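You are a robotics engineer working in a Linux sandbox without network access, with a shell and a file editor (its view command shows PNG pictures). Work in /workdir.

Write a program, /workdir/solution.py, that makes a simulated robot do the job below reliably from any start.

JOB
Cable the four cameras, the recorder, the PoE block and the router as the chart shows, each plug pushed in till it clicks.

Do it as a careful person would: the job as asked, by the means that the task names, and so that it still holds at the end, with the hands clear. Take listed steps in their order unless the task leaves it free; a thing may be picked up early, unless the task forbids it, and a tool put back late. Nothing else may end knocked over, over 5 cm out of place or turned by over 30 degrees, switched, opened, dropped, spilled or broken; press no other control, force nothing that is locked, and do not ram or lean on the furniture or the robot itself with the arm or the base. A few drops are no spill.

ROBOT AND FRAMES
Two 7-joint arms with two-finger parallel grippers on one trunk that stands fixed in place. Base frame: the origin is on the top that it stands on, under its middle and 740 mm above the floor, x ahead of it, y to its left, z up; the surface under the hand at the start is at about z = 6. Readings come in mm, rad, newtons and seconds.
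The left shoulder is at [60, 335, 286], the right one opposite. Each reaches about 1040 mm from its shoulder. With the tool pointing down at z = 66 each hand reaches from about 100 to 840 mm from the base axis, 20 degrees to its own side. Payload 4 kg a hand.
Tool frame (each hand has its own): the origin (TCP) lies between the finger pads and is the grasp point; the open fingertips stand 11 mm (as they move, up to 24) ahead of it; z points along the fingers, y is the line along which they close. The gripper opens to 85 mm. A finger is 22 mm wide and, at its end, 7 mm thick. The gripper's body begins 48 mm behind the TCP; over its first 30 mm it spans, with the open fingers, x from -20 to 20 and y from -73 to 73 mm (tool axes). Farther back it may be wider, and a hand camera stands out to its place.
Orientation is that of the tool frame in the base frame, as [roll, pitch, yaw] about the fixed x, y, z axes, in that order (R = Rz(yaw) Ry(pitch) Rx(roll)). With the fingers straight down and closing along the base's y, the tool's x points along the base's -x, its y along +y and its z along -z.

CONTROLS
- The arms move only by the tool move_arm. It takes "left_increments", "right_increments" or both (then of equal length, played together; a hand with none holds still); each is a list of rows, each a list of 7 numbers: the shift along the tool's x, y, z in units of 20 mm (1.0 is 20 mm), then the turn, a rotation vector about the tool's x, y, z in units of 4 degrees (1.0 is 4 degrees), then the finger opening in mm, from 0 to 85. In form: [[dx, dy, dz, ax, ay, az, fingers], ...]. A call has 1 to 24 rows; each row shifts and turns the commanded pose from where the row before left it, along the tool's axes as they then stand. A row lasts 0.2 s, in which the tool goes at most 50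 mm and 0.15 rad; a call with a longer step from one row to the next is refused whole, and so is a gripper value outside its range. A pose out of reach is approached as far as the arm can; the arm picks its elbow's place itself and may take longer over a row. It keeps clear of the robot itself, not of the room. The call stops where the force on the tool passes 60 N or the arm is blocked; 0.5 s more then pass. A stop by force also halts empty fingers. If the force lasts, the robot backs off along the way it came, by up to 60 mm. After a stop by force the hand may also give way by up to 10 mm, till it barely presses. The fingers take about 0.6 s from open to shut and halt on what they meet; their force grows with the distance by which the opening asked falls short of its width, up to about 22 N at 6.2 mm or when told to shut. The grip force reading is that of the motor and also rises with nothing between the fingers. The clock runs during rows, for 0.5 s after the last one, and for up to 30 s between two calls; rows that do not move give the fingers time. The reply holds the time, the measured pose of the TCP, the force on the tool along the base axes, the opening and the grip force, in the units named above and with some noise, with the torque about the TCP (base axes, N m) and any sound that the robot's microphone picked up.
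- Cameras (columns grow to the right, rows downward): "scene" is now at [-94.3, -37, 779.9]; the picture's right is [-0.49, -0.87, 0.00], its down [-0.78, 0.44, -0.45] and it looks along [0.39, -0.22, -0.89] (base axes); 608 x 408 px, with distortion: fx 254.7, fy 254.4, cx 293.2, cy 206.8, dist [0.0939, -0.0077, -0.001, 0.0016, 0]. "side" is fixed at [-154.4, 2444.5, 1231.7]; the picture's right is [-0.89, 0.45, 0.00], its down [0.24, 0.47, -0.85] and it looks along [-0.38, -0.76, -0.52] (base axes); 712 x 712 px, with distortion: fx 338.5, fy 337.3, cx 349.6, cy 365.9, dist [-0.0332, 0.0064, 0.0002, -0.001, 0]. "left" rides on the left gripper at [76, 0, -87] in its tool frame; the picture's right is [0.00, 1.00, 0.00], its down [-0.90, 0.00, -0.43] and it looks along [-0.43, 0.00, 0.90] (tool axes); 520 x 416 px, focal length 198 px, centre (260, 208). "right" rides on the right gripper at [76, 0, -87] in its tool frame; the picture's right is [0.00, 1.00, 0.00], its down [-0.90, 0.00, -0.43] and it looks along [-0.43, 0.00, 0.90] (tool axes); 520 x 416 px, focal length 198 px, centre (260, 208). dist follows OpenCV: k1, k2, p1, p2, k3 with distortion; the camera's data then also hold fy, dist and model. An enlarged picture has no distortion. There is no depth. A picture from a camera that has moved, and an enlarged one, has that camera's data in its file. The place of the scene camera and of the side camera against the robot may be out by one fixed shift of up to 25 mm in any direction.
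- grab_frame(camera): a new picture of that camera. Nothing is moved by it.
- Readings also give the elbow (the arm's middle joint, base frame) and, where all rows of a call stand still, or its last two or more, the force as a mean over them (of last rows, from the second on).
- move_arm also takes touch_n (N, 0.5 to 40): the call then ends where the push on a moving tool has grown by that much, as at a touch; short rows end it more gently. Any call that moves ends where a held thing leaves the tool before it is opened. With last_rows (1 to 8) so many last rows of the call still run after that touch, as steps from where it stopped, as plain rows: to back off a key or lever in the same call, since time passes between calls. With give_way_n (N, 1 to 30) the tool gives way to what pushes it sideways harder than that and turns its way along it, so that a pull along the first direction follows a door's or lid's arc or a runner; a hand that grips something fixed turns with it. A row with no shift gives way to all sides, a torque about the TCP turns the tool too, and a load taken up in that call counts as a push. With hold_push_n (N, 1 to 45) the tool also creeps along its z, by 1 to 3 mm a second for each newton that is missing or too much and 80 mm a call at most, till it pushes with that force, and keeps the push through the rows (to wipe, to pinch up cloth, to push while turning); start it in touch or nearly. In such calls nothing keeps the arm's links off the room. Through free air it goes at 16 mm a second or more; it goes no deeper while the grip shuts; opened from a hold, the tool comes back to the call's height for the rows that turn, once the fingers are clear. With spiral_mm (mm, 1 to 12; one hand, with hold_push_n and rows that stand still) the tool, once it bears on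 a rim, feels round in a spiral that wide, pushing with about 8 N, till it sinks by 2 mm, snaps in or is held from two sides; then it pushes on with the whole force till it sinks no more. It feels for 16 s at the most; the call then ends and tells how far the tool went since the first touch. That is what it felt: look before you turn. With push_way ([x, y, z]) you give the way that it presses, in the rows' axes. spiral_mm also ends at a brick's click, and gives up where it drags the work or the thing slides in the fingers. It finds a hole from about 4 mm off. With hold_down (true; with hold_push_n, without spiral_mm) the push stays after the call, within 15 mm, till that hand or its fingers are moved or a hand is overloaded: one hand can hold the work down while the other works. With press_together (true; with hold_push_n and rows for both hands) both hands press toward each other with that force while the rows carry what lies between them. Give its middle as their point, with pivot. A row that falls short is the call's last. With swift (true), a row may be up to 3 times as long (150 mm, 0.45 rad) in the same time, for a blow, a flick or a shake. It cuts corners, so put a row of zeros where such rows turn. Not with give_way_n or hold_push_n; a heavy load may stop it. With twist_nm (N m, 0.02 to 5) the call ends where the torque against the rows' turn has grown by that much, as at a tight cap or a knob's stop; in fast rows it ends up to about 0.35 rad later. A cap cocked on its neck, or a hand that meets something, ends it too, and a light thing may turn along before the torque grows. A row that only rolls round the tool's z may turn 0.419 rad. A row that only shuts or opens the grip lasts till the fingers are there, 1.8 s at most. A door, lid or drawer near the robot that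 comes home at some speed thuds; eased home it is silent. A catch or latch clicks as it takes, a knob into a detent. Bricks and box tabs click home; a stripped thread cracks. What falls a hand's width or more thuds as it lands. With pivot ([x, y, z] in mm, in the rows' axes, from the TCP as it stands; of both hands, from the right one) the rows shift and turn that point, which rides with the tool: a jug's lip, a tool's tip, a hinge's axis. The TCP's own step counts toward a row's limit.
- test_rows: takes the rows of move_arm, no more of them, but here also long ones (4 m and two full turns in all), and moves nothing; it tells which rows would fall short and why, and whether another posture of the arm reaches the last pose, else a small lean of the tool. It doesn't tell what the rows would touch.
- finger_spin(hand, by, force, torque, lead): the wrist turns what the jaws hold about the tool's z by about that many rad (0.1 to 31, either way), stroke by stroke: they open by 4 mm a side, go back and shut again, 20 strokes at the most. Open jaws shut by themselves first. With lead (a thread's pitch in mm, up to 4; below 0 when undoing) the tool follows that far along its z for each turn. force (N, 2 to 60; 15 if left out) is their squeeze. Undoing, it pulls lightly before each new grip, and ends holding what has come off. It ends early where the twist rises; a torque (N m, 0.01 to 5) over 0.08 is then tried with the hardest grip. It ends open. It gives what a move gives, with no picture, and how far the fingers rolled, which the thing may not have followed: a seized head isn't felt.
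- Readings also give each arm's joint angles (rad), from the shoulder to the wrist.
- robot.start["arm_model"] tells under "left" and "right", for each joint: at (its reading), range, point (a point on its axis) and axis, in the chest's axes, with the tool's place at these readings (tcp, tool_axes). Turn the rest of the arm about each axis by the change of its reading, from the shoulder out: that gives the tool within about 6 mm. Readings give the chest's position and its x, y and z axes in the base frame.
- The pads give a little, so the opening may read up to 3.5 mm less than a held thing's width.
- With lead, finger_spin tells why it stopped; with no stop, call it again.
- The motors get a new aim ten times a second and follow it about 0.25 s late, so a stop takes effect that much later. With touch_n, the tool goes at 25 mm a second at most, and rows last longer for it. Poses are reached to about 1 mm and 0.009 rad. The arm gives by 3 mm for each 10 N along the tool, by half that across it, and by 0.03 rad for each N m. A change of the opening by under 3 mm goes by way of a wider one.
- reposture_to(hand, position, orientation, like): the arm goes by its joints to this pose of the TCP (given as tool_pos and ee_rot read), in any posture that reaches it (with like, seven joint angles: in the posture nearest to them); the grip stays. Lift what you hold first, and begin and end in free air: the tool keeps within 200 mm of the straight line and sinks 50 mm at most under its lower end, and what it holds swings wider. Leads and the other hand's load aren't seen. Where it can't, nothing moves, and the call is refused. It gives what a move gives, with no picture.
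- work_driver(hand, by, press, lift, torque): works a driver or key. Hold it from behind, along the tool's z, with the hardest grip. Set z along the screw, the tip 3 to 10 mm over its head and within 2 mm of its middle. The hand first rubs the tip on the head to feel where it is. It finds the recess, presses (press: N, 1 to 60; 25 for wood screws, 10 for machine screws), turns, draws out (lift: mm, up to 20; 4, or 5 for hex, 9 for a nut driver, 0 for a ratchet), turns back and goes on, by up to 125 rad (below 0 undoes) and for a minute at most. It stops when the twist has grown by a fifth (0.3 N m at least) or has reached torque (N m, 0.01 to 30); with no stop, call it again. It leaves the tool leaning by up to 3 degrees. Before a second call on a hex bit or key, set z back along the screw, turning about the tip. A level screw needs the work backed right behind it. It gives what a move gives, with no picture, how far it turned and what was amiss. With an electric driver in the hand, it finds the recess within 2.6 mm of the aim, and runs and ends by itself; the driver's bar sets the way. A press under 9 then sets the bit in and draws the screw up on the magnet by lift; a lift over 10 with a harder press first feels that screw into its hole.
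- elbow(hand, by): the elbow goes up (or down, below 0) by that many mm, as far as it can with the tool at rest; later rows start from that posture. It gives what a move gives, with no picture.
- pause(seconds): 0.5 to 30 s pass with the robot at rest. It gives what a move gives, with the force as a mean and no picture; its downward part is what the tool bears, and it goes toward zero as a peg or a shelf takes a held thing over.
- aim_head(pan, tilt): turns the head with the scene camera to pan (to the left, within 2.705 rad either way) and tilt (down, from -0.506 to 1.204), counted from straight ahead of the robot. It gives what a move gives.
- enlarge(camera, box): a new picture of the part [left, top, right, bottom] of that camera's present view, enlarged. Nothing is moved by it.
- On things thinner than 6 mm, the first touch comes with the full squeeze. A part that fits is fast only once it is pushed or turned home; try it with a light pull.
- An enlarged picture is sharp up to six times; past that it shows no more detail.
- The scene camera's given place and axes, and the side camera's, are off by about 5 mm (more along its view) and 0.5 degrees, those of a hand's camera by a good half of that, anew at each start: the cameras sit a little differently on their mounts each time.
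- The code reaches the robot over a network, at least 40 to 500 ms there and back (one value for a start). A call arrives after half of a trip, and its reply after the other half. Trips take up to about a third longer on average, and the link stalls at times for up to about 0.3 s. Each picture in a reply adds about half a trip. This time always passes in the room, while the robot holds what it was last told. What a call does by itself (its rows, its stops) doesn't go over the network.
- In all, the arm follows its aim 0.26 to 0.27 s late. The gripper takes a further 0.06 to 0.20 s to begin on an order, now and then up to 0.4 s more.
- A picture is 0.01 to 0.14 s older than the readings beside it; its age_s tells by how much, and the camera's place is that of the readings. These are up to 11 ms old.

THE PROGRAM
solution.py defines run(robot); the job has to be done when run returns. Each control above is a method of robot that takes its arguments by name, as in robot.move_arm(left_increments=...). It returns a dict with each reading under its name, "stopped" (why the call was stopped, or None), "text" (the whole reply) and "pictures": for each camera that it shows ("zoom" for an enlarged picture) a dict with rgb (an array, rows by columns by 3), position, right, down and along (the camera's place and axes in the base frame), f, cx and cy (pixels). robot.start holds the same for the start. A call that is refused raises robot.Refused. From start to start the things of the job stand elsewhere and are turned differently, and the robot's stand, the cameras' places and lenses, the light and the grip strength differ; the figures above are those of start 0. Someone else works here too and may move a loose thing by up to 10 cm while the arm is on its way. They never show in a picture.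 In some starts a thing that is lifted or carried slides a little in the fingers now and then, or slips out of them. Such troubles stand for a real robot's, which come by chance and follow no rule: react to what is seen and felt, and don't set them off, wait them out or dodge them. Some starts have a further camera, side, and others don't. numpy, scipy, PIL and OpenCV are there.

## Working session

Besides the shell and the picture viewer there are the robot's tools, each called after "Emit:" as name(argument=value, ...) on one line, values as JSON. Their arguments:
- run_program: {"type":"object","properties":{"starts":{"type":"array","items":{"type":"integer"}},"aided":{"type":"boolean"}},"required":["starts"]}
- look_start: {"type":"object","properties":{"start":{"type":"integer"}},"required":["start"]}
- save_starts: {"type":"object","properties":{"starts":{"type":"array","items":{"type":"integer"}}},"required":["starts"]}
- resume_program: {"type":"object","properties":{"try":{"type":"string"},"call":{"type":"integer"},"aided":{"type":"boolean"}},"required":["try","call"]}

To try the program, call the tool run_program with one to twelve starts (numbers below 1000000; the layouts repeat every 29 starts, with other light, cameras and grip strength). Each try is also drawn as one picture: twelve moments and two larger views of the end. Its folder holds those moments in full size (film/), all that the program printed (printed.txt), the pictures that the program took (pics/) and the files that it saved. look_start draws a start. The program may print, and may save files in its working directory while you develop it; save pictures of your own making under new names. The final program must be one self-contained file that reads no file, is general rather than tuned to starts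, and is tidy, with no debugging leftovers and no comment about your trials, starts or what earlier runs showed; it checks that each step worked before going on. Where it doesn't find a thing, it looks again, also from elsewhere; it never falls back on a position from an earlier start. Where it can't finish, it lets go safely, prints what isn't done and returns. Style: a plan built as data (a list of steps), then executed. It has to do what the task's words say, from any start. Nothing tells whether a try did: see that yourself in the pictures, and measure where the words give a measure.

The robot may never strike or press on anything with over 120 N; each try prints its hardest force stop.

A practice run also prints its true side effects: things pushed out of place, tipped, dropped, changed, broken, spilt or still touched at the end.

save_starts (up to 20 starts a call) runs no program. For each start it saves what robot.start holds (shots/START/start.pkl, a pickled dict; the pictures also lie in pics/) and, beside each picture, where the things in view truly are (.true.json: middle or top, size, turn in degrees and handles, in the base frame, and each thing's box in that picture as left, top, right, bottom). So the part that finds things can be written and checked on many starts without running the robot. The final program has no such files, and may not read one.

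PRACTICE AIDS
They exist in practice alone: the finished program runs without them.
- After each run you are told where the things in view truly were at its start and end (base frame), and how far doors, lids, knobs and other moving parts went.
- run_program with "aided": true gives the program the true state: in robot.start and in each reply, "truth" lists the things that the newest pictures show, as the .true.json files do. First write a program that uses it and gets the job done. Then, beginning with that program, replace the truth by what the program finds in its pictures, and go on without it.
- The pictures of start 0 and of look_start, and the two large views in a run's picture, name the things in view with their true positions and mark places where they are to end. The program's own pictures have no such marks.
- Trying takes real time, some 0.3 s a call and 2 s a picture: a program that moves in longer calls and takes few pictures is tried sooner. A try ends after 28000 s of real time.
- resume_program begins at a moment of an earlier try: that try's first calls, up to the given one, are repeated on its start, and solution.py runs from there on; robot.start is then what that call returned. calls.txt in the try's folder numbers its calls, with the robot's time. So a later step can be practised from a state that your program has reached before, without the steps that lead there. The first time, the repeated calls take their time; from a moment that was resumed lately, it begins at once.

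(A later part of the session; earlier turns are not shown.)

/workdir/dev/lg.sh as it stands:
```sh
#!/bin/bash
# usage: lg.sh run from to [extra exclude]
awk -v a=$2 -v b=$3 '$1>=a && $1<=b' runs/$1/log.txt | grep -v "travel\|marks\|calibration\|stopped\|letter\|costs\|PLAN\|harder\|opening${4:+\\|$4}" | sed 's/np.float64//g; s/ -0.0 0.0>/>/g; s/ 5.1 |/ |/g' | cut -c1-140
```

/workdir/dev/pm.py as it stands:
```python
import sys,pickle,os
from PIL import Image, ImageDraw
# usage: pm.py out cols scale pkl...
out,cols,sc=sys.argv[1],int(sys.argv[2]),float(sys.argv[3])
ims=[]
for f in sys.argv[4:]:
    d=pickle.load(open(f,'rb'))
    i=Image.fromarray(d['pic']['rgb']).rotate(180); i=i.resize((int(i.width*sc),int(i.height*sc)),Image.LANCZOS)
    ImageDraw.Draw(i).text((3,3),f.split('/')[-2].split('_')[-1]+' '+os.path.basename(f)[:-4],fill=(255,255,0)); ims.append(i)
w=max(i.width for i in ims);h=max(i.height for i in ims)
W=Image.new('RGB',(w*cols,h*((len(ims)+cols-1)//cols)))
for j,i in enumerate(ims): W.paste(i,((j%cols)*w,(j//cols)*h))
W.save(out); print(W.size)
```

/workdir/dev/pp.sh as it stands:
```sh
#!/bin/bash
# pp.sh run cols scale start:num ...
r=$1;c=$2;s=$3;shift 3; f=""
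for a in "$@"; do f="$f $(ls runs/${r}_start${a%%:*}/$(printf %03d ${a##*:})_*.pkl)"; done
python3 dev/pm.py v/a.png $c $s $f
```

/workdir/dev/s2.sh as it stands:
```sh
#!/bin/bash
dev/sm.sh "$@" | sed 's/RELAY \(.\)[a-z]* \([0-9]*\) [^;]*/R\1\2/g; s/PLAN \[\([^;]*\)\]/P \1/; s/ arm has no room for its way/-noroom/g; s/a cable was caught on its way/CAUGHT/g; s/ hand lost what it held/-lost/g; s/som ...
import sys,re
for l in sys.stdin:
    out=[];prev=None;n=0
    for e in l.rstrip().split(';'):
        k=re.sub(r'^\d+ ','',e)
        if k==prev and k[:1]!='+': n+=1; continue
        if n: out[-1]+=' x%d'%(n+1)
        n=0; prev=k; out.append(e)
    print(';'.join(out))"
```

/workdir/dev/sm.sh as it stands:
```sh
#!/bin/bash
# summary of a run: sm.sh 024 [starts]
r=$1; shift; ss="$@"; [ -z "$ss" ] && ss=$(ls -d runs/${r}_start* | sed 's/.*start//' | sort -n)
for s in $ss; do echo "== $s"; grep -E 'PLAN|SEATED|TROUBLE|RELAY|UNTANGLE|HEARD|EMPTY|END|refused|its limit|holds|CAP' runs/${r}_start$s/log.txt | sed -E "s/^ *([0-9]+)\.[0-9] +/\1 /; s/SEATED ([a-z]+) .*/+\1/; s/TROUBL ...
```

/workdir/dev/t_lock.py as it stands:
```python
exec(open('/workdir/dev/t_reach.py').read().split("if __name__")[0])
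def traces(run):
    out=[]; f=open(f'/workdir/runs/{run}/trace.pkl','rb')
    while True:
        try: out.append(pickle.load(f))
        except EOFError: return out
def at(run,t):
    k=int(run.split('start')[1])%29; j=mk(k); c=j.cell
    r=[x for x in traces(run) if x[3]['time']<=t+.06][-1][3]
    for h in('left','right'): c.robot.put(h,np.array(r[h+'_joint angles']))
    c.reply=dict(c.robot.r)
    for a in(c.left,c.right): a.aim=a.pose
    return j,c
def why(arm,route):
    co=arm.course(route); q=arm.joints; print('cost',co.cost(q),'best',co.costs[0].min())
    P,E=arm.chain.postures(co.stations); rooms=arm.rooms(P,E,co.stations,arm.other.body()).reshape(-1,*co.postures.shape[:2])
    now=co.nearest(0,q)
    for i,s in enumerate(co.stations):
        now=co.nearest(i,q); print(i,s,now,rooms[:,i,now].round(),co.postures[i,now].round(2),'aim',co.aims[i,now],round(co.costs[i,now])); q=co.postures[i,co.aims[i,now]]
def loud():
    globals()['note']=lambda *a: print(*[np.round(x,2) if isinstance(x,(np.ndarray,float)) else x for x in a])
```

Emit:
run_program(starts=[2,4,5,7,9,13,14,17,19,21,23,27], aided=true)

```text
start 2: the program ran to its end; ended at 1452 s after 595 calls; force stops 0; side effects: none; picture: runs/030_start2/film.png
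truly, at the start (base frame, mm): white patch lead middle [255.0, 98.0, 5.0]; first white patch plug middle [356.0, 143.0, 5.0], turned -91.0 degrees; second white patch plug middle [345.0, 38.0, 5.0], turned -97.0 degrees; red patch lead middle [202.0, -191.0, 3.0]; first red patch plug middle [297.0, -143.0, 5.0], turned -89.0 degrees; second red patch plug middle [299.0, -235.0, 5.0], turned -89.0 degrees; orange patch lead middle [220.0, 286.0, 3.0]; first orange patch plug middle [325.0, 268.0, 5.0], turned -125.0 degrees; second orange patch plug middle [272.0, 192.0, 5.0], turned -125.0 degrees; black patch lead middle [181.0, -443.0, 3.0]; first black patch plug middle [284.0, -415.0, 5.0], turned -101.0 degrees; second black patch plug middle [267.0, -506.0, 5.0], turned -100.0 degrees; purple patch lead middle [225.0, 9.0, 5.0]; first purple patch plug middle [326.0, -3.0, 5.0], turned -125.0 degrees; second purple patch plug middle [286.0, -81.0, 5.0], turned -122.0 degrees; pink patch lead middle [242.0, -324.0, 3.0]
truly, at the end (base frame, mm): white patch lead middle [367.0, 151.0, 22.0]; first white patch plug middle [405.0, 257.0, 14.0], turned -90.0 degrees; second white patch plug middle [405.0, 53.0, 16.0], turned -90.0 degrees; red patch lead middle [322.0, 94.0, 12.0]; first red patch plug middle [425.0, 157.0, 13.0], turned -93.0 degrees; second red patch plug middle [405.0, 21.0, 16.0], turned -90.0 degrees; orange patch lead middle [317.0, 47.0, 8.0]; first orange patch plug middle [420.0, 103.0, 9.0], turned -88.0 degrees; second orange patch plug middle [405.0, -11.0, 16.0], turned -90.0 degrees; black patch lead middle [309.0, -143.0, 10.0]; first black patch plug middle [405.0, -107.0, 16.0], turned -90.0 degrees; second black patch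 plug middle [405.0, -179.0, 16.0], turned -90.0 degrees; purple patch lead middle [310.0, -262.0, 9.0]; first purple patch plug middle [405.0, -211.0, 16.0], turned -90.0 degrees; second purple patch plug middle [405.0, -313.0, 16.0], turned -90.0 degrees; pink patch lead middle [311.0, -414.0, 9.0]
all plugs are in

start 4: the program ran to its end; ended at 1132 s after 504 calls; force stops 0; side effects: none; picture: runs/030_start4/film.png
truly, at the start (base frame, mm): white patch lead middle [198.0, -84.0, 5.0]; first white patch plug middle [265.0, -7.0, 5.0], turned -67.0 degrees; second white patch plug middle [301.0, -70.0, 5.0], turned -58.0 degrees; red patch lead middle [267.0, -213.0, 3.0]; first red patch plug middle [372.0, -193.0, 5.0], turned -105.0 degrees; second red patch plug middle [349.0, -282.0, 5.0], turned -105.0 degrees; orange patch lead middle [149.0, 90.0, 3.0]; first orange patch plug middle [249.0, 125.0, 5.0], turned -97.0 degrees; second orange patch plug middle [239.0, 34.0, 5.0], turned -96.0 degrees; black patch lead middle [202.0, -536.0, 3.0]; first black patch plug middle [278.0, -461.0, 5.0], turned -71.0 degrees; second black patch plug middle [308.0, -548.0, 5.0], turned -71.0 degrees; purple patch lead middle [267.0, -84.0, 3.0]; first purple patch plug middle [352.0, -18.0, 5.0], turned -78.0 degrees; second purple patch plug middle [369.0, -110.0, 5.0], turned -77.0 degrees; pink patch lead middle [223.0, -410.0, 3.0]
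truly, at the end (base frame, mm): white patch lead middle [321.0, 105.0, 9.0]; first white patch plug middle [405.0, 207.0, 14.0], turned -90.0 degrees; second white patch plug middle [405.0, 3.0, 16.0], turned -90.0 degrees; red patch lead middle [324.0, 35.0, 10.0]; first red patch plug middle [431.0, 93.0, 9.0], turned -88.0 degrees; second red patch plug middle [405.0, -29.0, 16.0], turned -90.0 degrees; orange patch lead middle [318.0, -8.0, 7.0]; first orange patch plug middle [420.0, 55.0, 10.0], turned -83.0 degrees; second orange patch plug middle [405.0, -61.0, 16.0], turned -90.0 degrees; black patch lead middle [309.0, -193.0, 10.0]; first black patch plug middle [405.0, -157.0, 16.0], turned -90.0 degrees; second black patch plug middle [405.0, -229.0, 16.0], turned -90.0 degrees; purple patch lead middle [310.0, -312.0, 9.0]; first purple patch plug middle [405.0, -261.0, 16.0], turned -90.0 degrees; second purple patch plug middle [405.0, -363.0, 16.0], turned -90.0 degrees; pink patch lead middle [311.0, -464.0, 9.0]
all plugs are in

start 5: the program ran to its end; ended at 1283 s after 561 calls; force stops 0; side effects: none; picture: runs/030_start5/film.png
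truly, at the start (base frame, mm): white patch lead middle [113.0, 5.0, 4.0]; first white patch plug middle [209.0, -68.0, 9.0], turned -151.0 degrees; second white patch plug middle [70.0, -102.0, 5.0], turned -175.0 degrees; red patch lead middle [119.0, -171.0, 3.0]; first red patch plug middle [212.0, -151.0, 5.0], turned -103.0 degrees; second red patch plug middle [215.0, -194.0, 5.0], turned -79.0 degrees; orange patch lead middle [264.0, 86.0, 3.0]; first orange patch plug middle [364.0, 124.0, 5.0], turned -95.0 degrees; second orange patch plug middle [357.0, 33.0, 5.0], turned -95.0 degrees; black patch lead middle [150.0, -450.0, 3.0]; first black patch plug middle [225.0, -375.0, 5.0], turned -71.0 degrees; second black patch plug middle [256.0, -462.0, 5.0], turned -71.0 degrees; purple patch lead middle [253.0, -51.0, 3.0]; first purple patch plug middle [360.0, -38.0, 5.0], turned -108.0 degrees; second purple patch plug middle [329.0, -125.0, 5.0], turned -108.0 degrees; pink patch lead middle [255.0, -263.0, 3.0]
truly, at the end (base frame, mm): white patch lead middle [321.0, 105.0, 9.0]; first white patch plug middle [405.0, 207.0, 14.0], turned -90.0 degrees; second white patch plug middle [405.0, 3.0, 16.0], turned -90.0 degrees; red patch lead middle [318.0, 35.0, 12.0]; first red patch plug middle [418.0, 101.0, 12.0], turned -83.0 degrees; second red patch plug middle [405.0, -29.0, 16.0], turned -90.0 degrees; orange patch lead middle [320.0, 1.0, 8.0]; first orange patch plug middle [424.0, 54.0, 10.0], turned -92.0 degrees; second orange patch plug middle [405.0, -61.0, 16.0], turned -90.0 degrees; black patch lead middle [309.0, -193.0, 10.0]; first black patch plug middle [405.0, -157.0, 16.0], turned -90.0 degrees; second black patch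 plug middle [405.0, -229.0, 16.0], turned -90.0 degrees; purple patch lead middle [310.0, -312.0, 9.0]; first purple patch plug middle [405.0, -261.0, 16.0], turned -90.0 degrees; second purple patch plug middle [405.0, -363.0, 16.0], turned -90.0 degrees; pink patch lead middle [311.0, -464.0, 9.0]
all plugs are in

start 7: the program ran to its end; ended at 1286 s after 536 calls; force stops 0; side effects: none; picture: runs/030_start7/film.png
truly, at the start (base frame, mm): white patch lead middle [248.0, 20.0, 3.0]; first white patch plug middle [351.0, 55.0, 5.0], turned -95.0 degrees; second white patch plug middle [336.0, -33.0, 5.0], turned -94.0 degrees; red patch lead middle [275.0, -160.0, 5.0]; first red patch plug middle [378.0, -132.0, 5.0], turned -101.0 degrees; second red patch plug middle [360.0, -228.0, 5.0], turned -103.0 degrees; orange patch lead middle [202.0, 232.0, 3.0]; first orange patch plug middle [285.0, 299.0, 5.0], turned -77.0 degrees; second orange patch plug middle [307.0, 210.0, 5.0], turned -76.0 degrees; black patch lead middle [299.0, -465.0, 3.0]; first black patch plug middle [404.0, -445.0, 5.0], turned -105.0 degrees; second black patch plug middle [380.0, -534.0, 5.0], turned -105.0 degrees; purple patch lead middle [247.0, 66.0, 5.0]; first purple patch plug middle [350.0, 93.0, 5.0], turned -101.0 degrees; second purple patch plug middle [333.0, 3.0, 5.0], turned -101.0 degrees; pink patch lead middle [192.0, -192.0, 3.0]
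truly, at the end (base frame, mm): white patch lead middle [321.0, 155.0, 9.0]; first white patch plug middle [405.0, 257.0, 14.0], turned -90.0 degrees; second white patch plug middle [405.0, 53.0, 16.0], turned -90.0 degrees; red patch lead middle [324.0, 89.0, 10.0]; first red patch plug middle [431.0, 146.0, 9.0], turned -91.0 degrees; second red patch plug middle [405.0, 21.0, 16.0], turned -90.0 degrees; orange patch lead middle [320.0, 48.0, 8.0]; first orange patch plug middle [424.0, 105.0, 9.0], turned -87.0 degrees; second orange patch plug middle [405.0, -11.0, 16.0], turned -90.0 degrees; black patch lead middle [309.0, -143.0, 10.0]; first black patch plug middle [405.0, -107.0, 16.0], turned -90.0 degrees; second black patch plug middle [405.0, -179.0, 16.0], turned -90.0 degrees; purple patch lead middle [310.0, -262.0, 9.0]; first purple patch plug middle [405.0, -211.0, 16.0], turned -90.0 degrees; second purple patch plug middle [405.0, -313.0, 16.0], turned -90.0 degrees; pink patch lead middle [311.0, -414.0, 9.0]
all plugs are in

start 9: the program ran to its end; ended at 1269 s after 517 calls; force stops 0; side effects: none; picture: runs/030_start9/film.png
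truly, at the start (base frame, mm): white patch lead middle [273.0, 188.0, 3.0]; first white patch plug middle [365.0, 242.0, 5.0], turned -85.0 degrees; second white patch plug middle [373.0, 150.0, 5.0], turned -85.0 degrees; red patch lead middle [202.0, -42.0, 3.0]; first red patch plug middle [308.0, -32.0, 5.0], turned -110.0 degrees; second red patch plug middle [276.0, -118.0, 5.0], turned -110.0 degrees; orange patch lead middle [142.0, 206.0, 4.0]; first orange patch plug middle [204.0, 294.0, 5.0], turned -61.0 degrees; second orange patch plug middle [248.0, 212.0, 5.0], turned -61.0 degrees; black patch lead middle [186.0, -328.0, 3.0]; first black patch plug middle [291.0, -306.0, 5.0], turned -104.0 degrees; second black patch plug middle [269.0, -395.0, 5.0], turned -104.0 degrees; purple patch lead middle [238.0, 89.0, 3.0]; first purple patch plug middle [343.0, 105.0, 5.0], turned -107.0 degrees; second purple patch plug middle [316.0, 17.0, 5.0], turned -107.0 degrees; pink patch lead middle [277.0, -214.0, 3.0]
truly, at the end (base frame, mm): white patch lead middle [321.0, 255.0, 8.0]; first white patch plug middle [405.0, 357.0, 14.0], turned -90.0 degrees; second white patch plug middle [405.0, 153.0, 16.0], turned -90.0 degrees; red patch lead middle [325.0, 190.0, 11.0]; first red patch plug middle [432.0, 253.0, 10.0], turned -88.0 degrees; second red patch plug middle [405.0, 121.0, 16.0], turned -90.0 degrees; orange patch lead middle [322.0, 149.0, 9.0]; first orange patch plug middle [427.0, 213.0, 10.0], turned -80.0 degrees; second orange patch plug middle [405.0, 89.0, 16.0], turned -90.0 degrees; black patch lead middle [309.0, -43.0, 10.0]; second black patch plug middle [405.0, -79.0, 16.0], turned -90.0 degrees; purple patch lead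 middle [310.0, -162.0, 9.0]; first purple patch plug middle [405.0, -111.0, 16.0], turned -90.0 degrees; second purple patch plug middle [405.0, -213.0, 16.0], turned -90.0 degrees; pink patch lead middle [311.0, -314.0, 9.0]; first pink patch plug middle [405.0, -251.0, 16.0], turned -90.0 degrees
all plugs are in

start 13: the program ran to its end; ended at 1433 s after 574 calls; force stops 0; side effects: none; picture: runs/030_start13/film.png
truly, at the start (base frame, mm): white patch lead middle [121.0, 55.0, 3.0]; first white patch plug middle [210.0, 114.0, 5.0], turned -82.0 degrees; second white patch plug middle [223.0, 23.0, 5.0], turned -82.0 degrees; red patch lead middle [208.0, -147.0, 3.0]; first red patch plug middle [304.0, -100.0, 5.0], turned -90.0 degrees; second red patch plug middle [304.0, -192.0, 5.0], turned -90.0 degrees; orange patch lead middle [146.0, 220.0, 3.0]; first orange patch plug middle [250.0, 242.0, 5.0], turned -104.0 degrees; second orange patch plug middle [228.0, 152.0, 5.0], turned -104.0 degrees; black patch lead middle [213.0, -331.0, 3.0]; first black patch plug middle [319.0, -343.0, 5.0], turned -123.0 degrees; second black patch plug middle [270.0, -421.0, 5.0], turned -122.0 degrees; purple patch lead middle [209.0, -99.0, 6.0]; first purple patch plug middle [303.0, -51.0, 5.0], turned -89.0 degrees; second purple patch plug middle [305.0, -143.0, 5.0], turned -88.0 degrees; pink patch lead middle [140.0, -200.0, 5.0]
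truly, at the end (base frame, mm): white patch lead middle [271.0, 205.0, 9.0]; first white patch plug middle [355.0, 307.0, 14.0], turned -90.0 degrees; second white patch plug middle [355.0, 103.0, 16.0], turned -90.0 degrees; red patch lead middle [273.0, 139.0, 11.0]; first red patch plug middle [378.0, 199.0, 11.0], turned -88.0 degrees; second red patch plug middle [355.0, 71.0, 16.0], turned -90.0 degrees; orange patch lead middle [264.0, 99.0, 7.0]; first orange patch plug middle [361.0, 167.0, 10.0], turned -83.0 degrees; second orange patch plug middle [355.0, 39.0, 16.0], turned -90.0 degrees; black patch lead middle [259.0, -93.0, 10.0]; first black patch plug middle [355.0, -57.0, 16.0], turned -90.0 degrees; second black patch plug middle [355.0, -129.0, 16.0], turned -90.0 degrees; purple patch lead middle [261.0, -212.0, 11.0]; first purple patch plug middle [355.0, -161.0, 16.0], turned -90.0 degrees; second purple patch plug middle [355.0, -263.0, 16.0], turned -90.0 degrees; pink patch lead middle [261.0, -364.0, 9.0]
all plugs are in

start 14: the program ran to its end; ended at 1542 s after 588 calls; force stops 0; side effects: none; picture: runs/030_start14/film.png
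truly, at the start (base frame, mm): white patch lead middle [201.0, 116.0, 3.0]; first white patch plug middle [307.0, 128.0, 5.0], turned -109.0 degrees; second white patch plug middle [277.0, 41.0, 5.0], turned -109.0 degrees; red patch lead middle [222.0, -237.0, 4.0]; first red patch plug middle [287.0, -150.0, 5.0], turned -61.0 degrees; second red patch plug middle [326.0, -231.0, 5.0], turned -61.0 degrees; orange patch lead middle [263.0, 286.0, 3.0]; first orange patch plug middle [358.0, 335.0, 5.0], turned -88.0 degrees; second orange patch plug middle [361.0, 243.0, 5.0], turned -88.0 degrees; black patch lead middle [180.0, -392.0, 3.0]; first black patch plug middle [285.0, -408.0, 5.0], turned -124.0 degrees; second black patch plug middle [234.0, -484.0, 5.0], turned -124.0 degrees; purple patch lead middle [245.0, -14.0, 3.0]; first purple patch plug middle [349.0, 24.0, 5.0], turned -99.0 degrees; second purple patch plug middle [334.0, -67.0, 5.0], turned -99.0 degrees; pink patch lead middle [244.0, -315.0, 6.0]
truly, at the end (base frame, mm): white patch lead middle [321.0, 155.0, 9.0]; first white patch plug middle [405.0, 257.0, 14.0], turned -90.0 degrees; second white patch plug middle [405.0, 53.0, 16.0], turned -90.0 degrees; red patch lead middle [328.0, 93.0, 10.0]; first red patch plug middle [436.0, 152.0, 9.0], turned -93.0 degrees; second red patch plug middle [405.0, 21.0, 16.0], turned -90.0 degrees; orange patch lead middle [329.0, 54.0, 8.0]; first orange patch plug middle [440.0, 120.0, 12.0], turned -83.0 degrees; second orange patch plug middle [405.0, -11.0, 16.0], turned -90.0 degrees; black patch lead middle [309.0, -146.0, 10.0]; first black patch plug middle [405.0, -107.0, 16.0], turned -90.0 degrees; second black patch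 plug middle [405.0, -179.0, 16.0], turned -90.0 degrees; purple patch lead middle [310.0, -267.0, 12.0]; first purple patch plug middle [405.0, -211.0, 16.0], turned -90.0 degrees; second purple patch plug middle [405.0, -313.0, 16.0], turned -90.0 degrees; pink patch lead middle [312.0, -416.0, 8.0]
all plugs are in

start 17: the program ran to its end; ended at 1637 s after 775 calls; force stops 0; side effects: none; picture: runs/030_start17/film.png
truly, at the start (base frame, mm): white patch lead middle [149.0, 10.0, 5.0]; first white patch plug middle [255.0, -3.0, 5.0], turned -123.0 degrees; red patch lead middle [198.0, -241.0, 3.0]; first red patch plug middle [293.0, -194.0, 5.0], turned -89.0 degrees; second red patch plug middle [295.0, -286.0, 5.0], turned -89.0 degrees; orange patch lead middle [160.0, 219.0, 3.0]; first orange patch plug middle [265.0, 231.0, 5.0], turned -109.0 degrees; second orange patch plug middle [235.0, 144.0, 5.0], turned -109.0 degrees; purple patch lead middle [186.0, -83.0, 3.0]; first purple patch plug middle [289.0, -54.0, 5.0], turned -100.0 degrees; second purple patch plug middle [273.0, -144.0, 5.0], turned -100.0 degrees; pink patch lead middle [166.0, -408.0, 5.0]; first bench bullet lead socket middle [486.0, 92.0, 10.0], turned -92.0 degrees; second bench bullet lead socket middle [533.0, 95.0, 10.0], turned -79.0 degrees; second bench bullet lead middle [552.0, 70.0, 12.0]; first bench bullet lead middle [540.0, 110.0, 4.0]
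truly, at the end (base frame, mm): white patch lead middle [271.0, 105.0, 9.0]; first white patch plug middle [355.0, 207.0, 14.0], turned -90.0 degrees; second white patch plug middle [355.0, 3.0, 16.0], turned -90.0 degrees; red patch lead middle [272.0, 25.0, 12.0]; first red patch plug middle [379.0, 75.0, 13.0], turned -87.0 degrees; second red patch plug middle [355.0, -29.0, 16.0], turned -90.0 degrees; orange patch lead middle [278.0, 17.0, 6.0]; first orange patch plug middle [382.0, 99.0, 11.0], turned -84.0 degrees; second orange patch plug middle [355.0, -61.0, 16.0], turned -90.0 degrees; black patch lead middle [259.0, -193.0, 10.0]; first black patch plug middle [355.0, -157.0, 16.0], turned -90.0 degrees; second black patch plug middle [355.0, -229.0, 16.0], turned -90.0 degrees; purple patch lead middle [260.0, -312.0, 9.0]; first purple patch plug middle [355.0, -261.0, 16.0], turned -90.0 degrees; second purple patch plug middle [355.0, -363.0, 16.0], turned -90.0 degrees; pink patch lead middle [147.0, -399.0, 3.0]
truly, parts that move: first purple patch plug latch turns from 0 (shut) to 8 (open) degrees: -0 at the start, -0 to -0 on the way, -0 at the end; first white patch plug latch turns from 0 (shut) to 8 (open) degrees: -0 at the start, -0 to -0 on the way, -0 at the end; second purple patch plug latch turns from 0 (shut) to 8 (open) degrees: -0 at the start, -0 to -0 on the way, -0 at the end; first red patch plug latch turns from 0 (shut) to 8 (open) degrees: -0 at the start, -0 to -0 on the way, -0 at the end; second red patch plug latch turns from 0 (shut) to 8 (open) degrees: -0 at the start, -0 to -0 on the way, -0 at the end; first orange patch plug latch turns from 0 (shut) to 8 (open) degrees: -0 at the start, -0 to -0 on the way, -0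 at the end; second orange patch plug latch turns from 0 (shut) to 8 (open) degrees: -0 at the start, -0 to -0 on the way, -0 at the end; second white patch plug latch turns from 0 (shut) to 8 (open) degrees: -0 at the start, -0 to -0 on the way, -0 at the end
not done: pink to PoE block 1, pink to camera D

start 19: the program ran to its end; ended at 1358 s after 584 calls; force stops 0; side effects: none; picture: runs/030_start19/film.png
truly, at the start (base frame, mm): white patch lead middle [186.0, 155.0, 3.0]; first white patch plug middle [293.0, 156.0, 5.0], turned -115.0 degrees; second white patch plug middle [254.0, 72.0, 5.0], turned -115.0 degrees; red patch lead middle [236.0, -76.0, 5.0]; first red patch plug middle [334.0, -28.0, 5.0], turned -89.0 degrees; second red patch plug middle [331.0, -124.0, 5.0], turned -91.0 degrees; orange patch lead middle [183.0, 315.0, 3.0]; first orange patch plug middle [278.0, 362.0, 5.0], turned -89.0 degrees; second orange patch plug middle [280.0, 270.0, 5.0], turned -89.0 degrees; black patch lead middle [199.0, -258.0, 5.0]; first black patch plug middle [301.0, -220.0, 5.0], turned -96.0 degrees; second black patch plug middle [287.0, -320.0, 5.0], turned -99.0 degrees; purple patch lead middle [262.0, -17.0, 3.0]; first purple patch plug middle [364.0, 17.0, 5.0], turned -97.0 degrees; second purple patch plug middle [352.0, -74.0, 5.0], turned -97.0 degrees; pink patch lead middle [264.0, -208.0, 3.0]
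truly, at the end (base frame, mm): white patch lead middle [321.0, 255.0, 9.0]; first white patch plug middle [405.0, 357.0, 14.0], turned -90.0 degrees; second white patch plug middle [405.0, 153.0, 16.0], turned -90.0 degrees; red patch lead middle [328.0, 190.0, 10.0]; first red patch plug middle [437.0, 242.0, 11.0], turned -95.0 degrees; second red patch plug middle [405.0, 121.0, 16.0], turned -90.0 degrees; orange patch lead middle [326.0, 142.0, 7.0]; first orange patch plug middle [435.0, 182.0, 5.0], turned -93.0 degrees; second orange patch plug middle [405.0, 89.0, 16.0], turned -90.0 degrees; black patch lead middle [309.0, -43.0, 10.0]; first black patch plug middle [405.0, -7.0, 16.0], turned -90.0 degrees; second black patch plug middle [405.0, -79.0, 16.0], turned -90.0 degrees; purple patch lead middle [310.0, -162.0, 9.0]; first purple patch plug middle [405.0, -111.0, 16.0], turned -90.0 degrees; second purple patch plug middle [405.0, -213.0, 16.0], turned -90.0 degrees; pink patch lead middle [311.0, -314.0, 9.0]
not done: orange to camera C

start 21: the program ran to its end; ended at 1320 s after 522 calls; force stops 0; side effects: none; picture: runs/030_start21/film.png
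truly, at the start (base frame, mm): white patch lead middle [130.0, 106.0, 3.0]; first white patch plug middle [236.0, 118.0, 5.0], turned -109.0 degrees; second white patch plug middle [206.0, 31.0, 5.0], turned -109.0 degrees; red patch lead middle [223.0, -116.0, 3.0]; first red patch plug middle [324.0, -83.0, 5.0], turned -98.0 degrees; second red patch plug middle [312.0, -174.0, 5.0], turned -97.0 degrees; orange patch lead middle [239.0, 347.0, 3.0]; first orange patch plug middle [342.0, 374.0, 5.0], turned -101.0 degrees; second orange patch plug middle [325.0, 283.0, 5.0], turned -101.0 degrees; black patch lead middle [205.0, -317.0, 3.0]; first black patch plug middle [308.0, -292.0, 5.0], turned -102.0 degrees; second black patch plug middle [289.0, -382.0, 5.0], turned -102.0 degrees; purple patch lead middle [171.0, 69.0, 5.0]; first purple patch plug middle [277.0, 61.0, 5.0], turned -120.0 degrees; second purple patch plug middle [232.0, -20.0, 5.0], turned -120.0 degrees; pink patch lead middle [99.0, -144.0, 4.0]
truly, at the end (base frame, mm): white patch lead middle [271.0, 205.0, 9.0]; first white patch plug middle [355.0, 307.0, 14.0], turned -90.0 degrees; second white patch plug middle [355.0, 103.0, 16.0], turned -90.0 degrees; red patch lead middle [273.0, 139.0, 10.0]; first red patch plug middle [378.0, 199.0, 9.0], turned -91.0 degrees; second red patch plug middle [355.0, 71.0, 16.0], turned -90.0 degrees; orange patch lead middle [267.0, 98.0, 7.0]; first orange patch plug middle [369.0, 154.0, 9.0], turned -89.0 degrees; second orange patch plug middle [355.0, 39.0, 16.0], turned -90.0 degrees; black patch lead middle [259.0, -96.0, 8.0]; first black patch plug middle [355.0, -57.0, 16.0], turned -90.0 degrees; second black patch plug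 middle [355.0, -129.0, 16.0], turned -90.0 degrees; purple patch lead middle [260.0, -213.0, 9.0]; first purple patch plug middle [355.0, -161.0, 16.0], turned -90.0 degrees; second purple patch plug middle [355.0, -263.0, 16.0], turned -90.0 degrees; pink patch lead middle [261.0, -364.0, 16.0]
all plugs are in

start 23: the program ran to its end; ended at 1905 s after 828 calls; force stops 7, the hardest at 60 N; side effects: rig pink plug b is still touched; picture: runs/030_start23/film.png
truly, at the start (base frame, mm): white patch lead middle [203.0, 107.0, 3.0]; first white patch plug middle [299.0, 155.0, 5.0], turned -89.0 degrees; second white patch plug middle [300.0, 63.0, 5.0], turned -89.0 degrees; red patch lead middle [189.0, -78.0, 3.0]; first red patch plug middle [286.0, -34.0, 5.0], turned -91.0 degrees; second red patch plug middle [284.0, -126.0, 5.0], turned -91.0 degrees; orange patch lead middle [219.0, 356.0, 3.0]; first orange patch plug middle [316.0, 400.0, 5.0], turned -91.0 degrees; second orange patch plug middle [314.0, 308.0, 5.0], turned -91.0 degrees; black patch lead middle [209.0, -391.0, 3.0]; first black patch plug middle [291.0, -324.0, 5.0], turned -77.0 degrees; second black patch plug middle [313.0, -413.0, 5.0], turned -77.0 degrees; purple patch lead middle [220.0, 49.0, 5.0]; first purple patch plug middle [312.0, 104.0, 5.0], turned -85.0 degrees; second purple patch plug middle [318.0, 12.0, 5.0], turned -84.0 degrees; pink patch lead middle [172.0, -184.0, 3.0]
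truly, at the end (base frame, mm): white patch lead middle [321.0, 255.0, 11.0]; first white patch plug middle [405.0, 357.0, 14.0], turned -90.0 degrees; second white patch plug middle [405.0, 153.0, 16.0], turned -90.0 degrees; red patch lead middle [325.0, 183.0, 8.0]; first red patch plug middle [434.0, 232.0, 8.0], turned -94.0 degrees; orange patch lead middle [286.0, 123.0, 7.0]; first orange patch plug middle [349.0, 196.0, 6.0], turned -84.0 degrees; second orange patch plug middle [405.0, 89.0, 16.0], turned -90.0 degrees; black patch lead middle [309.0, -43.0, 10.0]; purple patch lead middle [310.0, -162.0, 9.0]; first purple patch plug middle [405.0, -111.0, 16.0], turned -90.0 degrees; second purple patch plug middle [405.0, -213.0, 16.0], turned -90.0 degrees; pink patch lead middle [299.0, -308.0, 9.0]; first pink patch plug middle [405.0, -251.0, 16.0], turned -90.0 degrees; second pink patch plug middle [380.0, -376.0, 14.0], turned -90.0 degrees; second pink patch plug latch middle [393.0, -376.0, 19.0], turned to -0.0 degrees (shut 0.0, open 8.0)
truly, parts that move: second pink patch plug latch turns from 0 (shut) to 8 (open) degrees: -0 at the start, -0 to -0 on the way, -0 at the end

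start 27: the program ran to its end; ended at 1275 s after 547 calls; force stops 0; side effects: none; picture: runs/030_start27/film.png
truly, at the start (base frame, mm): white patch lead middle [222.0, 103.0, 3.0]; first white patch plug middle [318.0, 150.0, 5.0], turned -90.0 degrees; second white patch plug middle [318.0, 58.0, 5.0], turned -90.0 degrees; red patch lead middle [199.0, -72.0, 5.0]; first red patch plug middle [297.0, -31.0, 5.0], turned -93.0 degrees; second red patch plug middle [293.0, -127.0, 5.0], turned -95.0 degrees; orange patch lead middle [335.0, 356.0, 3.0]; first orange patch plug middle [440.0, 335.0, 5.0], turned -127.0 degrees; second orange patch plug middle [384.0, 261.0, 5.0], turned -127.0 degrees; black patch lead middle [288.0, -488.0, 3.0]; first black patch plug middle [364.0, -414.0, 5.0], turned -71.0 degrees; second black patch plug middle [394.0, -501.0, 5.0], turned -71.0 degrees; purple patch lead middle [244.0, -117.0, 3.0]; first purple patch plug middle [344.0, -80.0, 5.0], turned -95.0 degrees; second purple patch plug middle [335.0, -171.0, 5.0], turned -95.0 degrees; pink patch lead middle [189.0, -280.0, 3.0]
truly, at the end (base frame, mm): white patch lead middle [321.0, 155.0, 9.0]; first white patch plug middle [405.0, 257.0, 14.0], turned -90.0 degrees; second white patch plug middle [405.0, 53.0, 16.0], turned -90.0 degrees; red patch lead middle [324.0, 89.0, 10.0]; first red patch plug middle [431.0, 146.0, 9.0], turned -92.0 degrees; second red patch plug middle [405.0, 21.0, 16.0], turned -90.0 degrees; orange patch lead middle [308.0, 39.0, 7.0]; first orange patch plug middle [401.0, 102.0, 9.0], turned -83.0 degrees; second orange patch plug middle [405.0, -11.0, 16.0], turned -90.0 degrees; black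 patch lead middle [309.0, -143.0, 10.0]; first black patch plug middle [405.0, -107.0, 16.0], turned -90.0 degrees; second black patch plug middle [405.0, -179.0, 16.0], turned -90.0 degrees; purple patch lead middle [310.0, -262.0, 9.0]; first purple patch plug middle [405.0, -211.0, 16.0], turned -90.0 degrees; second purple patch plug middle [405.0, -313.0, 16.0], turned -90.0 degrees; pink patch lead middle [311.0, -414.0, 9.0]
all plugs are in
```

```bash
cd /workdir; dev/s2.sh 030
```

```text
== 2
129 P orange 4.0 white 4.2 red 9.4 purple 0.0 black 0.0 pink 0.0;221 +orange;325 ! CAUGHT;436 +orange;548 +white;647 +white;753 +red;902 +red;1011 +purple;1088 +purple;1199 +black;1254 +black;1344 +pink;1404 +pink;1451 END [];
== 4
115 P orange 0.0 white 2.2 red 9.4 purple 0.0 black 0.0 pink 0.0;193 +orange;329 +orange;400 +white;446 +white;539 +red;645 +red;725 +purple;767 +purple;879 +black;942 +black;1035 +pink;1095 +pink;1132 END [];
== 5
126 P black 0.0 purple 0.0 orange 0.0 white 0.0 pink 1.5 red 9.4;241 +black;292 +black;399 +purple;459 +purple;521 +orange;653 +orange;749 +white;823 +white;939 +pink;975 +pink;1096 +red;1234 +red;1282 END [];
== 7
138 P purple 0.0 orange 0.0 white 0.3 red 14.1 pink 0.0 black 3.0;240 +purple;280 +purple;381 +orange;511 +orange;591 +white;627 +white;649 Rr13 x2;822 +red;934 +red;1038 +pink;1092 +pink;1193 +black;1238 +black;1285 END [];
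== 9
136 P white 4.0 orange 4.0 red 9.4 purple 0.0 black 0.0 pink 0.0;228 +white;277 +white;369 +orange;511 +orange;624 +red;664 ! red-sitsbad;813 +red;889 +purple;936 +purple;1058 +black;1097 +black;1192 +pink;1233 +pink;1268 END [];
== 13
125 P orange 0.0 white 0.0 red 9.4 purple 1.0 black 0.0 pink 1.8;194 +orange;268 HEARD thud;308 ! C does not sit well in fingers;408 +orange;510 +white;565 +white;679 +red;806 +red;877 +purple;927 +purple;1064 +black;1123 +black;1181 Rr13;1341 holds [11.63 0.02 1.3] [2.2 -0.1 0.2] 0;1347 +pink;1387 +pink;1433 END [];
== 14
149 P orange 0.0 white 4.5 red 13.9 purple 0.0 black 0.2 pink 0.0;244 +orange;419 +orange;522 +white;570 +white;682 +red;854 +red;958 +purple;1002 +purple;1149 +black;1203 +black;1236 ! pink-gone;1273 Rr13;1437 +pink;1482 +pink;1541 END [];
== 17
136 P orange 0.0 white 0.0 red 9.4 purple 0.0 black 0.0 pink 0.0;246 +orange;265 ! right-noroom;331 HEARD thud;376 ! C does not sit well in fingers;503 +orange;577 +white;626 +white;727 +red;814 ! B lay on its side;929 +red;1020 +purple;1056 +purple;1097 Rr13;1252 +black;1293 +black;1318 ! noreach-pink plug x6;1515 ! pink-nolay;1545 ! noreach-pink plug x5;1637 END [pink to PoE block 1 pink to camera D];
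== 19
137 P orange 0.0 white 0.0 red 9.5 purple 0.0 black 2.4 pink 0.0;229 +orange;263 ! orange-sitsbad x2;424 +white;468 +white;555 +red;697 +red;784 +purple;819 +purple;923 +black;977 +black;1135 +pink;1230 +pink;1247 ! noreach-orange plug x10;1358 END [orange to camera C];
== 21
148 P orange 0.0 white 0.0 pink 0.2 red 9.4 purple 0.0 black 4.5;235 +orange;374 +orange;462 +white;504 +white;634 +pink;683 +pink;774 +red;902 +red;985 +purple;1037 +purple;1129 ! black-sitsbad;1210 +black;1270 +black;1319 END [];
== 23
133 P orange 0.0 red 5.5 purple 0.0 white 6.0 black 0.0 pink 0.0;236 +orange;323 ! hand could not lean over C;396 ! hand has no room at C;460 stopped left force on passed its limit at 60 N ; commanded pose is now measured one <459.2 255.7 45.5 | 17;462 ! hand has no room at C;528 stopped left force on passed its limit at 60 N ; commanded pose is now measured one <471.8 265.8 45.3 | -1;530 ! hand has no room at C;564 stopped left force on passed its limit at 60 N ; commanded pose is now measured one <471.3 264.6 45.0 | 17;598 ! hand has no room at C x3;768 stopped left force on passed its limit at 60 N ; commanded pose is now measured one <482.9 280.1 45.2 | 17;802 ! hand has no room at C;849 stopped left force on passed its limit at 60 N ; commanded pose is now measured one <478.1 272.0 44.9 | 17;866 ! hand has no room at C;899 stopped left force on passed its limit at 60 N ; commanded pose is now measured one <476.7 268.2 44.4 | -1;913 stopped left force on passed its limit at 60 N ; commanded pose is now measured one <480.5 271.6 44.8 | -1;931 ! hand has no room at C x3;1116 +red;1267 +red;1351 +purple;1401 +purple;1512 holds [12.38 0.05 0.11] [-0.6 -0.7 -3.9] 1;1518 +white;1573 +white;1719 +black;1790 +black;1874 +pink;1904 CAP;
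== 27
149 P orange 0.0 white 1.5 red 9.6 black 0.0 purple 0.0 pink 0.0;245 +orange;401 +orange;452 ! left-lost;534 +white;585 +white;679 +red;815 +red;906 +black;948 +black;1026 +purple;1079 +purple;1161 +pink;1224 +pink;1275 END [];
```

```bash
cd /workdir; dev/lg.sh 030_start23 268 600 | grep -v -E "steered|travel" | cut -c1-190 | head -70
```

```text
 286.9 #25 sockets
 286.9 socket <101.2 84.3 7.9 | -1.7 -0.2 -12.0> 0.78
 286.9 socket <146.9 90.2 7.7 | 8.5 0.0 0.3> 0.77
 294.2 #26 socket
 294.2 socket near <146.3 90.5 8.6 | 9.0 0.5 0.6> 0.79 lean 20
 294.2 gripped as 0.6 <146.3 90.5 7.7 | 9.0>
 294.2 entry 0.0 28 0
 301.8 take left 21.5 [0.75, 1.1, -0.14] [-0.6, 0.6, -0.1] 1.9
 307.6 #27 raised
 312.5 PULLED True True
 312.5 #28 parted
 318.0 landed <11.4 93.1 5.8 | -0.2 0.3 0.2> [0.9, 0.0, 0.2]
 323.6 TROUBLE the hand could not lean over the socket of camera C
 333.0 #29 held_orange
 333.0 held orange <-0.3 0.0 -0.1 | 0.0 -1.3 0.0> 0.56 0.84 front 3.37
 335.2 #30 sockets
 335.2 socket <42.4 128.8 9.8 | -15.2 -5.3 -44.1> 0.79
 335.2 socket <93.9 94.9 7.9 | -10.5 -0.1 -11.3> 0.78
 342.1 SLIDE 43.64 136.51 [-15.12, -44.96, 0.0] [1.03, 1.77, 2.29]
 346.0 slid [-14.57, -43.33, -0.01] [1.1, 1.4, 3.1]
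 350.2 #31 sockets
 350.2 socket <45.4 131.5 8.7 | -18.5 -7.9 -40.0> 0.79
 350.2 socket <93.8 95.2 7.9 | -10.7 -0.1 -10.1> 0.78
 350.2    NO WAY BEYOND left
 353.2    NO WAY BEYOND left
 358.2 SLIDE 46.42 138.76 [-15.12, -44.96, 0.0] [-0.34, 0.37, 2.32]
 362.2 slid [-14.64, -44.13, 0.42] [1.2, -0.1, 3.8]
 366.5 #32 sockets
 366.5 socket <46.2 132.9 8.8 | -18.3 -7.8 -40.7> 0.78
 366.5 socket <94.1 96.6 7.9 | -11.0 -0.1 -9.7> 0.78
 366.5    NO WAY BEYOND left
 369.4    NO WAY BEYOND left
 374.5 SLIDE 47.27 140.24 [-15.12, -44.96, 0.0] [0.79, -0.25, 2.72]
 378.5 slid [-14.01, -45.15, -0.28] [2.5, -0.2, 3.3]
 382.8 #33 sockets
 382.8 socket <46.6 135.0 9.7 | -22.6 -2.5 -39.4> 0.8
 382.8 socket <94.2 96.4 7.9 | -11.5 -0.2 -10.5> 0.78
 382.8    NO WAY BEYOND left
 385.6    NO WAY BEYOND left
 390.3 SLIDE 49.0 141.7 [-15.12, -44.96, 0.0] [0.12, -1.35, 7.56]
 394.2 slid [-15.28, -45.35, -3.24] [0.4, 0.2, -0.3]
 396.5 TROUBLE the hand has no room at the socket of camera C
 400.2 #34 held_orange
 400.2 held orange <-0.1 0.0 0.1 | -0.1 -0.6 0.3> 0.54 0.69 front 3.52
 402.3 #35 sockets
 402.3 socket <62.3 151.5 8.9 | -35.7 -5.0 -35.9> 0.78
 402.3 socket <101.2 110.1 8.2 | -11.6 -1.6 21.5> 0.77
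 402.3    NO WAY BEYOND left
 405.1    NO WAY BEYOND left
 409.9 SLIDE 65.44 157.29 [-15.12, -44.96, 0.0] [-0.34, -0.58, 7.85]
 413.8 slid [-15.94, -44.98, -2.05] [1.1, 0.1, 0.3]
 417.8 #36 sockets
 417.8 socket <60.4 147.8 8.5 | -28.8 -8.0 -38.7> 0.76
 417.8 socket <100.0 102.0 7.8 | -15.0 -0.4 -9.7> 0.78
 417.8    NO WAY BEYOND left
 421.2    NO WAY BEYOND left
 425.9 SLIDE 62.59 154.57 [-15.12, -44.96, 0.0] [0.24, -0.46, 5.78]
 429.8 slid [-15.36, -45.36, -6.12] [0.1, 0.5, -0.2]
 433.9 #37 sockets
 433.9 socket <58.7 149.5 9.3 | -32.8 -2.5 -35.7> 0.79
 433.9 socket <99.5 103.0 7.8 | -15.6 -0.4 -8.9> 0.78
 433.9    NO WAY BEYOND left
 436.6    NO WAY BEYOND left
 441.2 SLIDE 61.91 155.23 [-15.12, -44.96, 0.0] [1.61, -1.8, 7.28]
 445.1    SHORT left <474.7 255.3 51.5 | 180.0 0.1 179.9> <475.2 254.5 35.2 | 180.0 0.2 -180.0> [-0.25, 0.79, -0.64, 1.92, 0.74, 0.68, 2.29]
 445.1 slid [-14.19, -46.2, -9.12] [-0.3, 0.5, 0.3]
 449.2 #38 sockets
 449.2 socket <40.6 138.7 8.1 | -22.9 -0.5 -17.3> 0.79
 449.2 socket <92.9 113.7 7.8 | -22.9 -0.2 -7.4> 0.78
 449.2    NO WAY BEYOND left
```

```bash
cd /workdir; dev/pp.sh 030 4 0.78 23:25 23:27 23:28 23:30 23:31 23:35 23:38 23:42; cat dev/tr.py | head -20; python3 - <<'E'
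exec(open('/workdir/dev/t_lock.py').read())
for n,c,a,r in traces('030_start23'):
    if 313<r['time']<330 or 455<r['time']<463:
        print(n,c,round(r['time'],1),{k:(v if 'incr' not in k else len(v)) for k,v in a.items()},np.round(r['left_tool_pos'],1),np.round(r['left_ee_rot'],2),np.round(r['left_contact_force'],1),r['left_opening'],(r['stopped'] or '')[:150])
E
```

```text
(1620, 648)
import sys,re,glob,collections
# tr.py run pattern : lists troubles with the last pictures
run,pat=sys.argv[1],sys.argv[2]
cnt=collections.Counter()
for d in sorted(glob.glob(f'runs/{run}_start*'),key=lambda s:int(s.split('start')[1])):
    pics=[];last={}
    for l in open(d+'/log.txt'):
        l=l.replace('np.float64','').replace(' -0.0 0.0>','>')
        w=l.split()
        if len(w)<2: continue
        if w[1].startswith('#'): pics.append(w[1][1:]+w[2][0])
        if w[1]=='ADVANCE': last={'adv':' '.join(w[2:-2])}; pics=[]
        if w[1] in('touched','take','inspect','RELAY','grip','held'): last[w[1]]=' '.join(w[2:])
        if w[1]=='TROUBLE':
            cnt[re.sub('white|orange|red|black|pink|purple|left|right','X',' '.join(w[2:]))]+=1
            if re.search(pat,l):
                print(d.split('start')[1],w[0],last.get('adv','')[:28],'|',' '.join(pics[-3:]),'|',' '.join(f'{k}:{last[k][:48]}' for k in sys.argv[3:] if k in last))
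if pat=='NONE':
    for k,v in cnt.most_common(): print(v,k)
127 move_arm 314.7 {'left_increments': 2, 'touch_n': 7} [437.  244.4  62.6] [3.14 0.35 3.14] [ 2.5 -0.3 -0.9] 20.9 
128 move_arm 316.0 {'left_increments': 1, 'touch_n': 5} [436.3 245.   46.4] [3.14 0.35 3.14] [ 3.  -0.2  0.1] 20.9 
129 move_arm 318.0 {'left_increments': 6, 'touch_n': 2.5} [436.5 246.   31. ] [3.14 0.34 3.14] [0.9 0.  0.2] 20.9 
130 move_arm 318.9 {'left_increments': 1, 'touch_n': 6} [436.7 246.   31.1] [3.14 0.34 3.14] [ 0.9 -0.5  0.4] 20.9 
131 move_arm 319.8 {'left_increments': 1} [436.7 246.   31.1] [3.14 0.34 3.14] [ 1.7 -0.2  0.8] 20.9 
132 move_arm 320.7 {'left_increments': 1} [440.  245.7  31.2] [3.14 0.34 3.13] [ 0.3 -0.1  0.6] 20.9 
133 move_arm 322.1 {'left_increments': 4} [440.7 245.9  30.9] [3.14 0.34 3.14] [ 1.2 -0.4  1.1] 20.9 
134 move_arm 323.6 {'left_increments': 18, 'touch_n': 12} [438.5 246.   29.2] [3.13 0.26 3.14] [ 1.5 -0.4  0.3] 20.9 stopped in row 2 (left hand): the force on the tool changed by as much as was asked; the commanded pose now lies on the row's line, as far along as th
135 move_arm 324.5 {'left_increments': 1, 'touch_n': 5} [438.3 245.5  29.2] [3.13 0.26 3.14] [0.8 0.3 0.6] 20.9 
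136 move_arm 325.5 {'left_increments': 1, 'touch_n': 2.5} [438.1 245.5  28.2] [3.13 0.26 3.14] [ 0.8 -1.6  0.5] 20.9 
137 move_arm 327.2 {'left_increments': 4} [438.1 245.4  27. ] [3.13 0.26 3.14] [-0.5 -0.7  1.1] 29.7 
201 move_arm 455.4 {'left_increments': 2, 'touch_n': 4} [469.2 289.6  54.7] [-3.14 -0.    3.14] [ 0.   0.7 -0.6] 0.0 
202 move_arm 457.2 {'left_increments': 7, 'touch_n': 3} [470.9 289.9  46.5] [-3.14  0.    3.14] [ 0.9 -0.3  1.5] 0.0 stopped in row 6 (left hand): the force on the tool changed by as much as was asked; the commanded pose now lies on the row's line, as far along as th
203 move_arm 460.6 {'left_increments': 16, 'hold_push_n': 4, 'push_way': [-0.0, -0.0, 1.0]} [459.2 255.7  45.5] [-3.14  0.    3.14] [ 1.5 -0.5  3.7] 0.0 stopped in row 14 (left hand): the force on the tool passed its limit at 60 N (the readings are from after the stop); the commanded pose is now the me
204 move_arm 462.9 {'left_increments': 3, 'touch_n': 8} [458.5 256.   85.4] [-3.14  0.    3.14] [-0.3 -0.1  0.3] 0.0 
```

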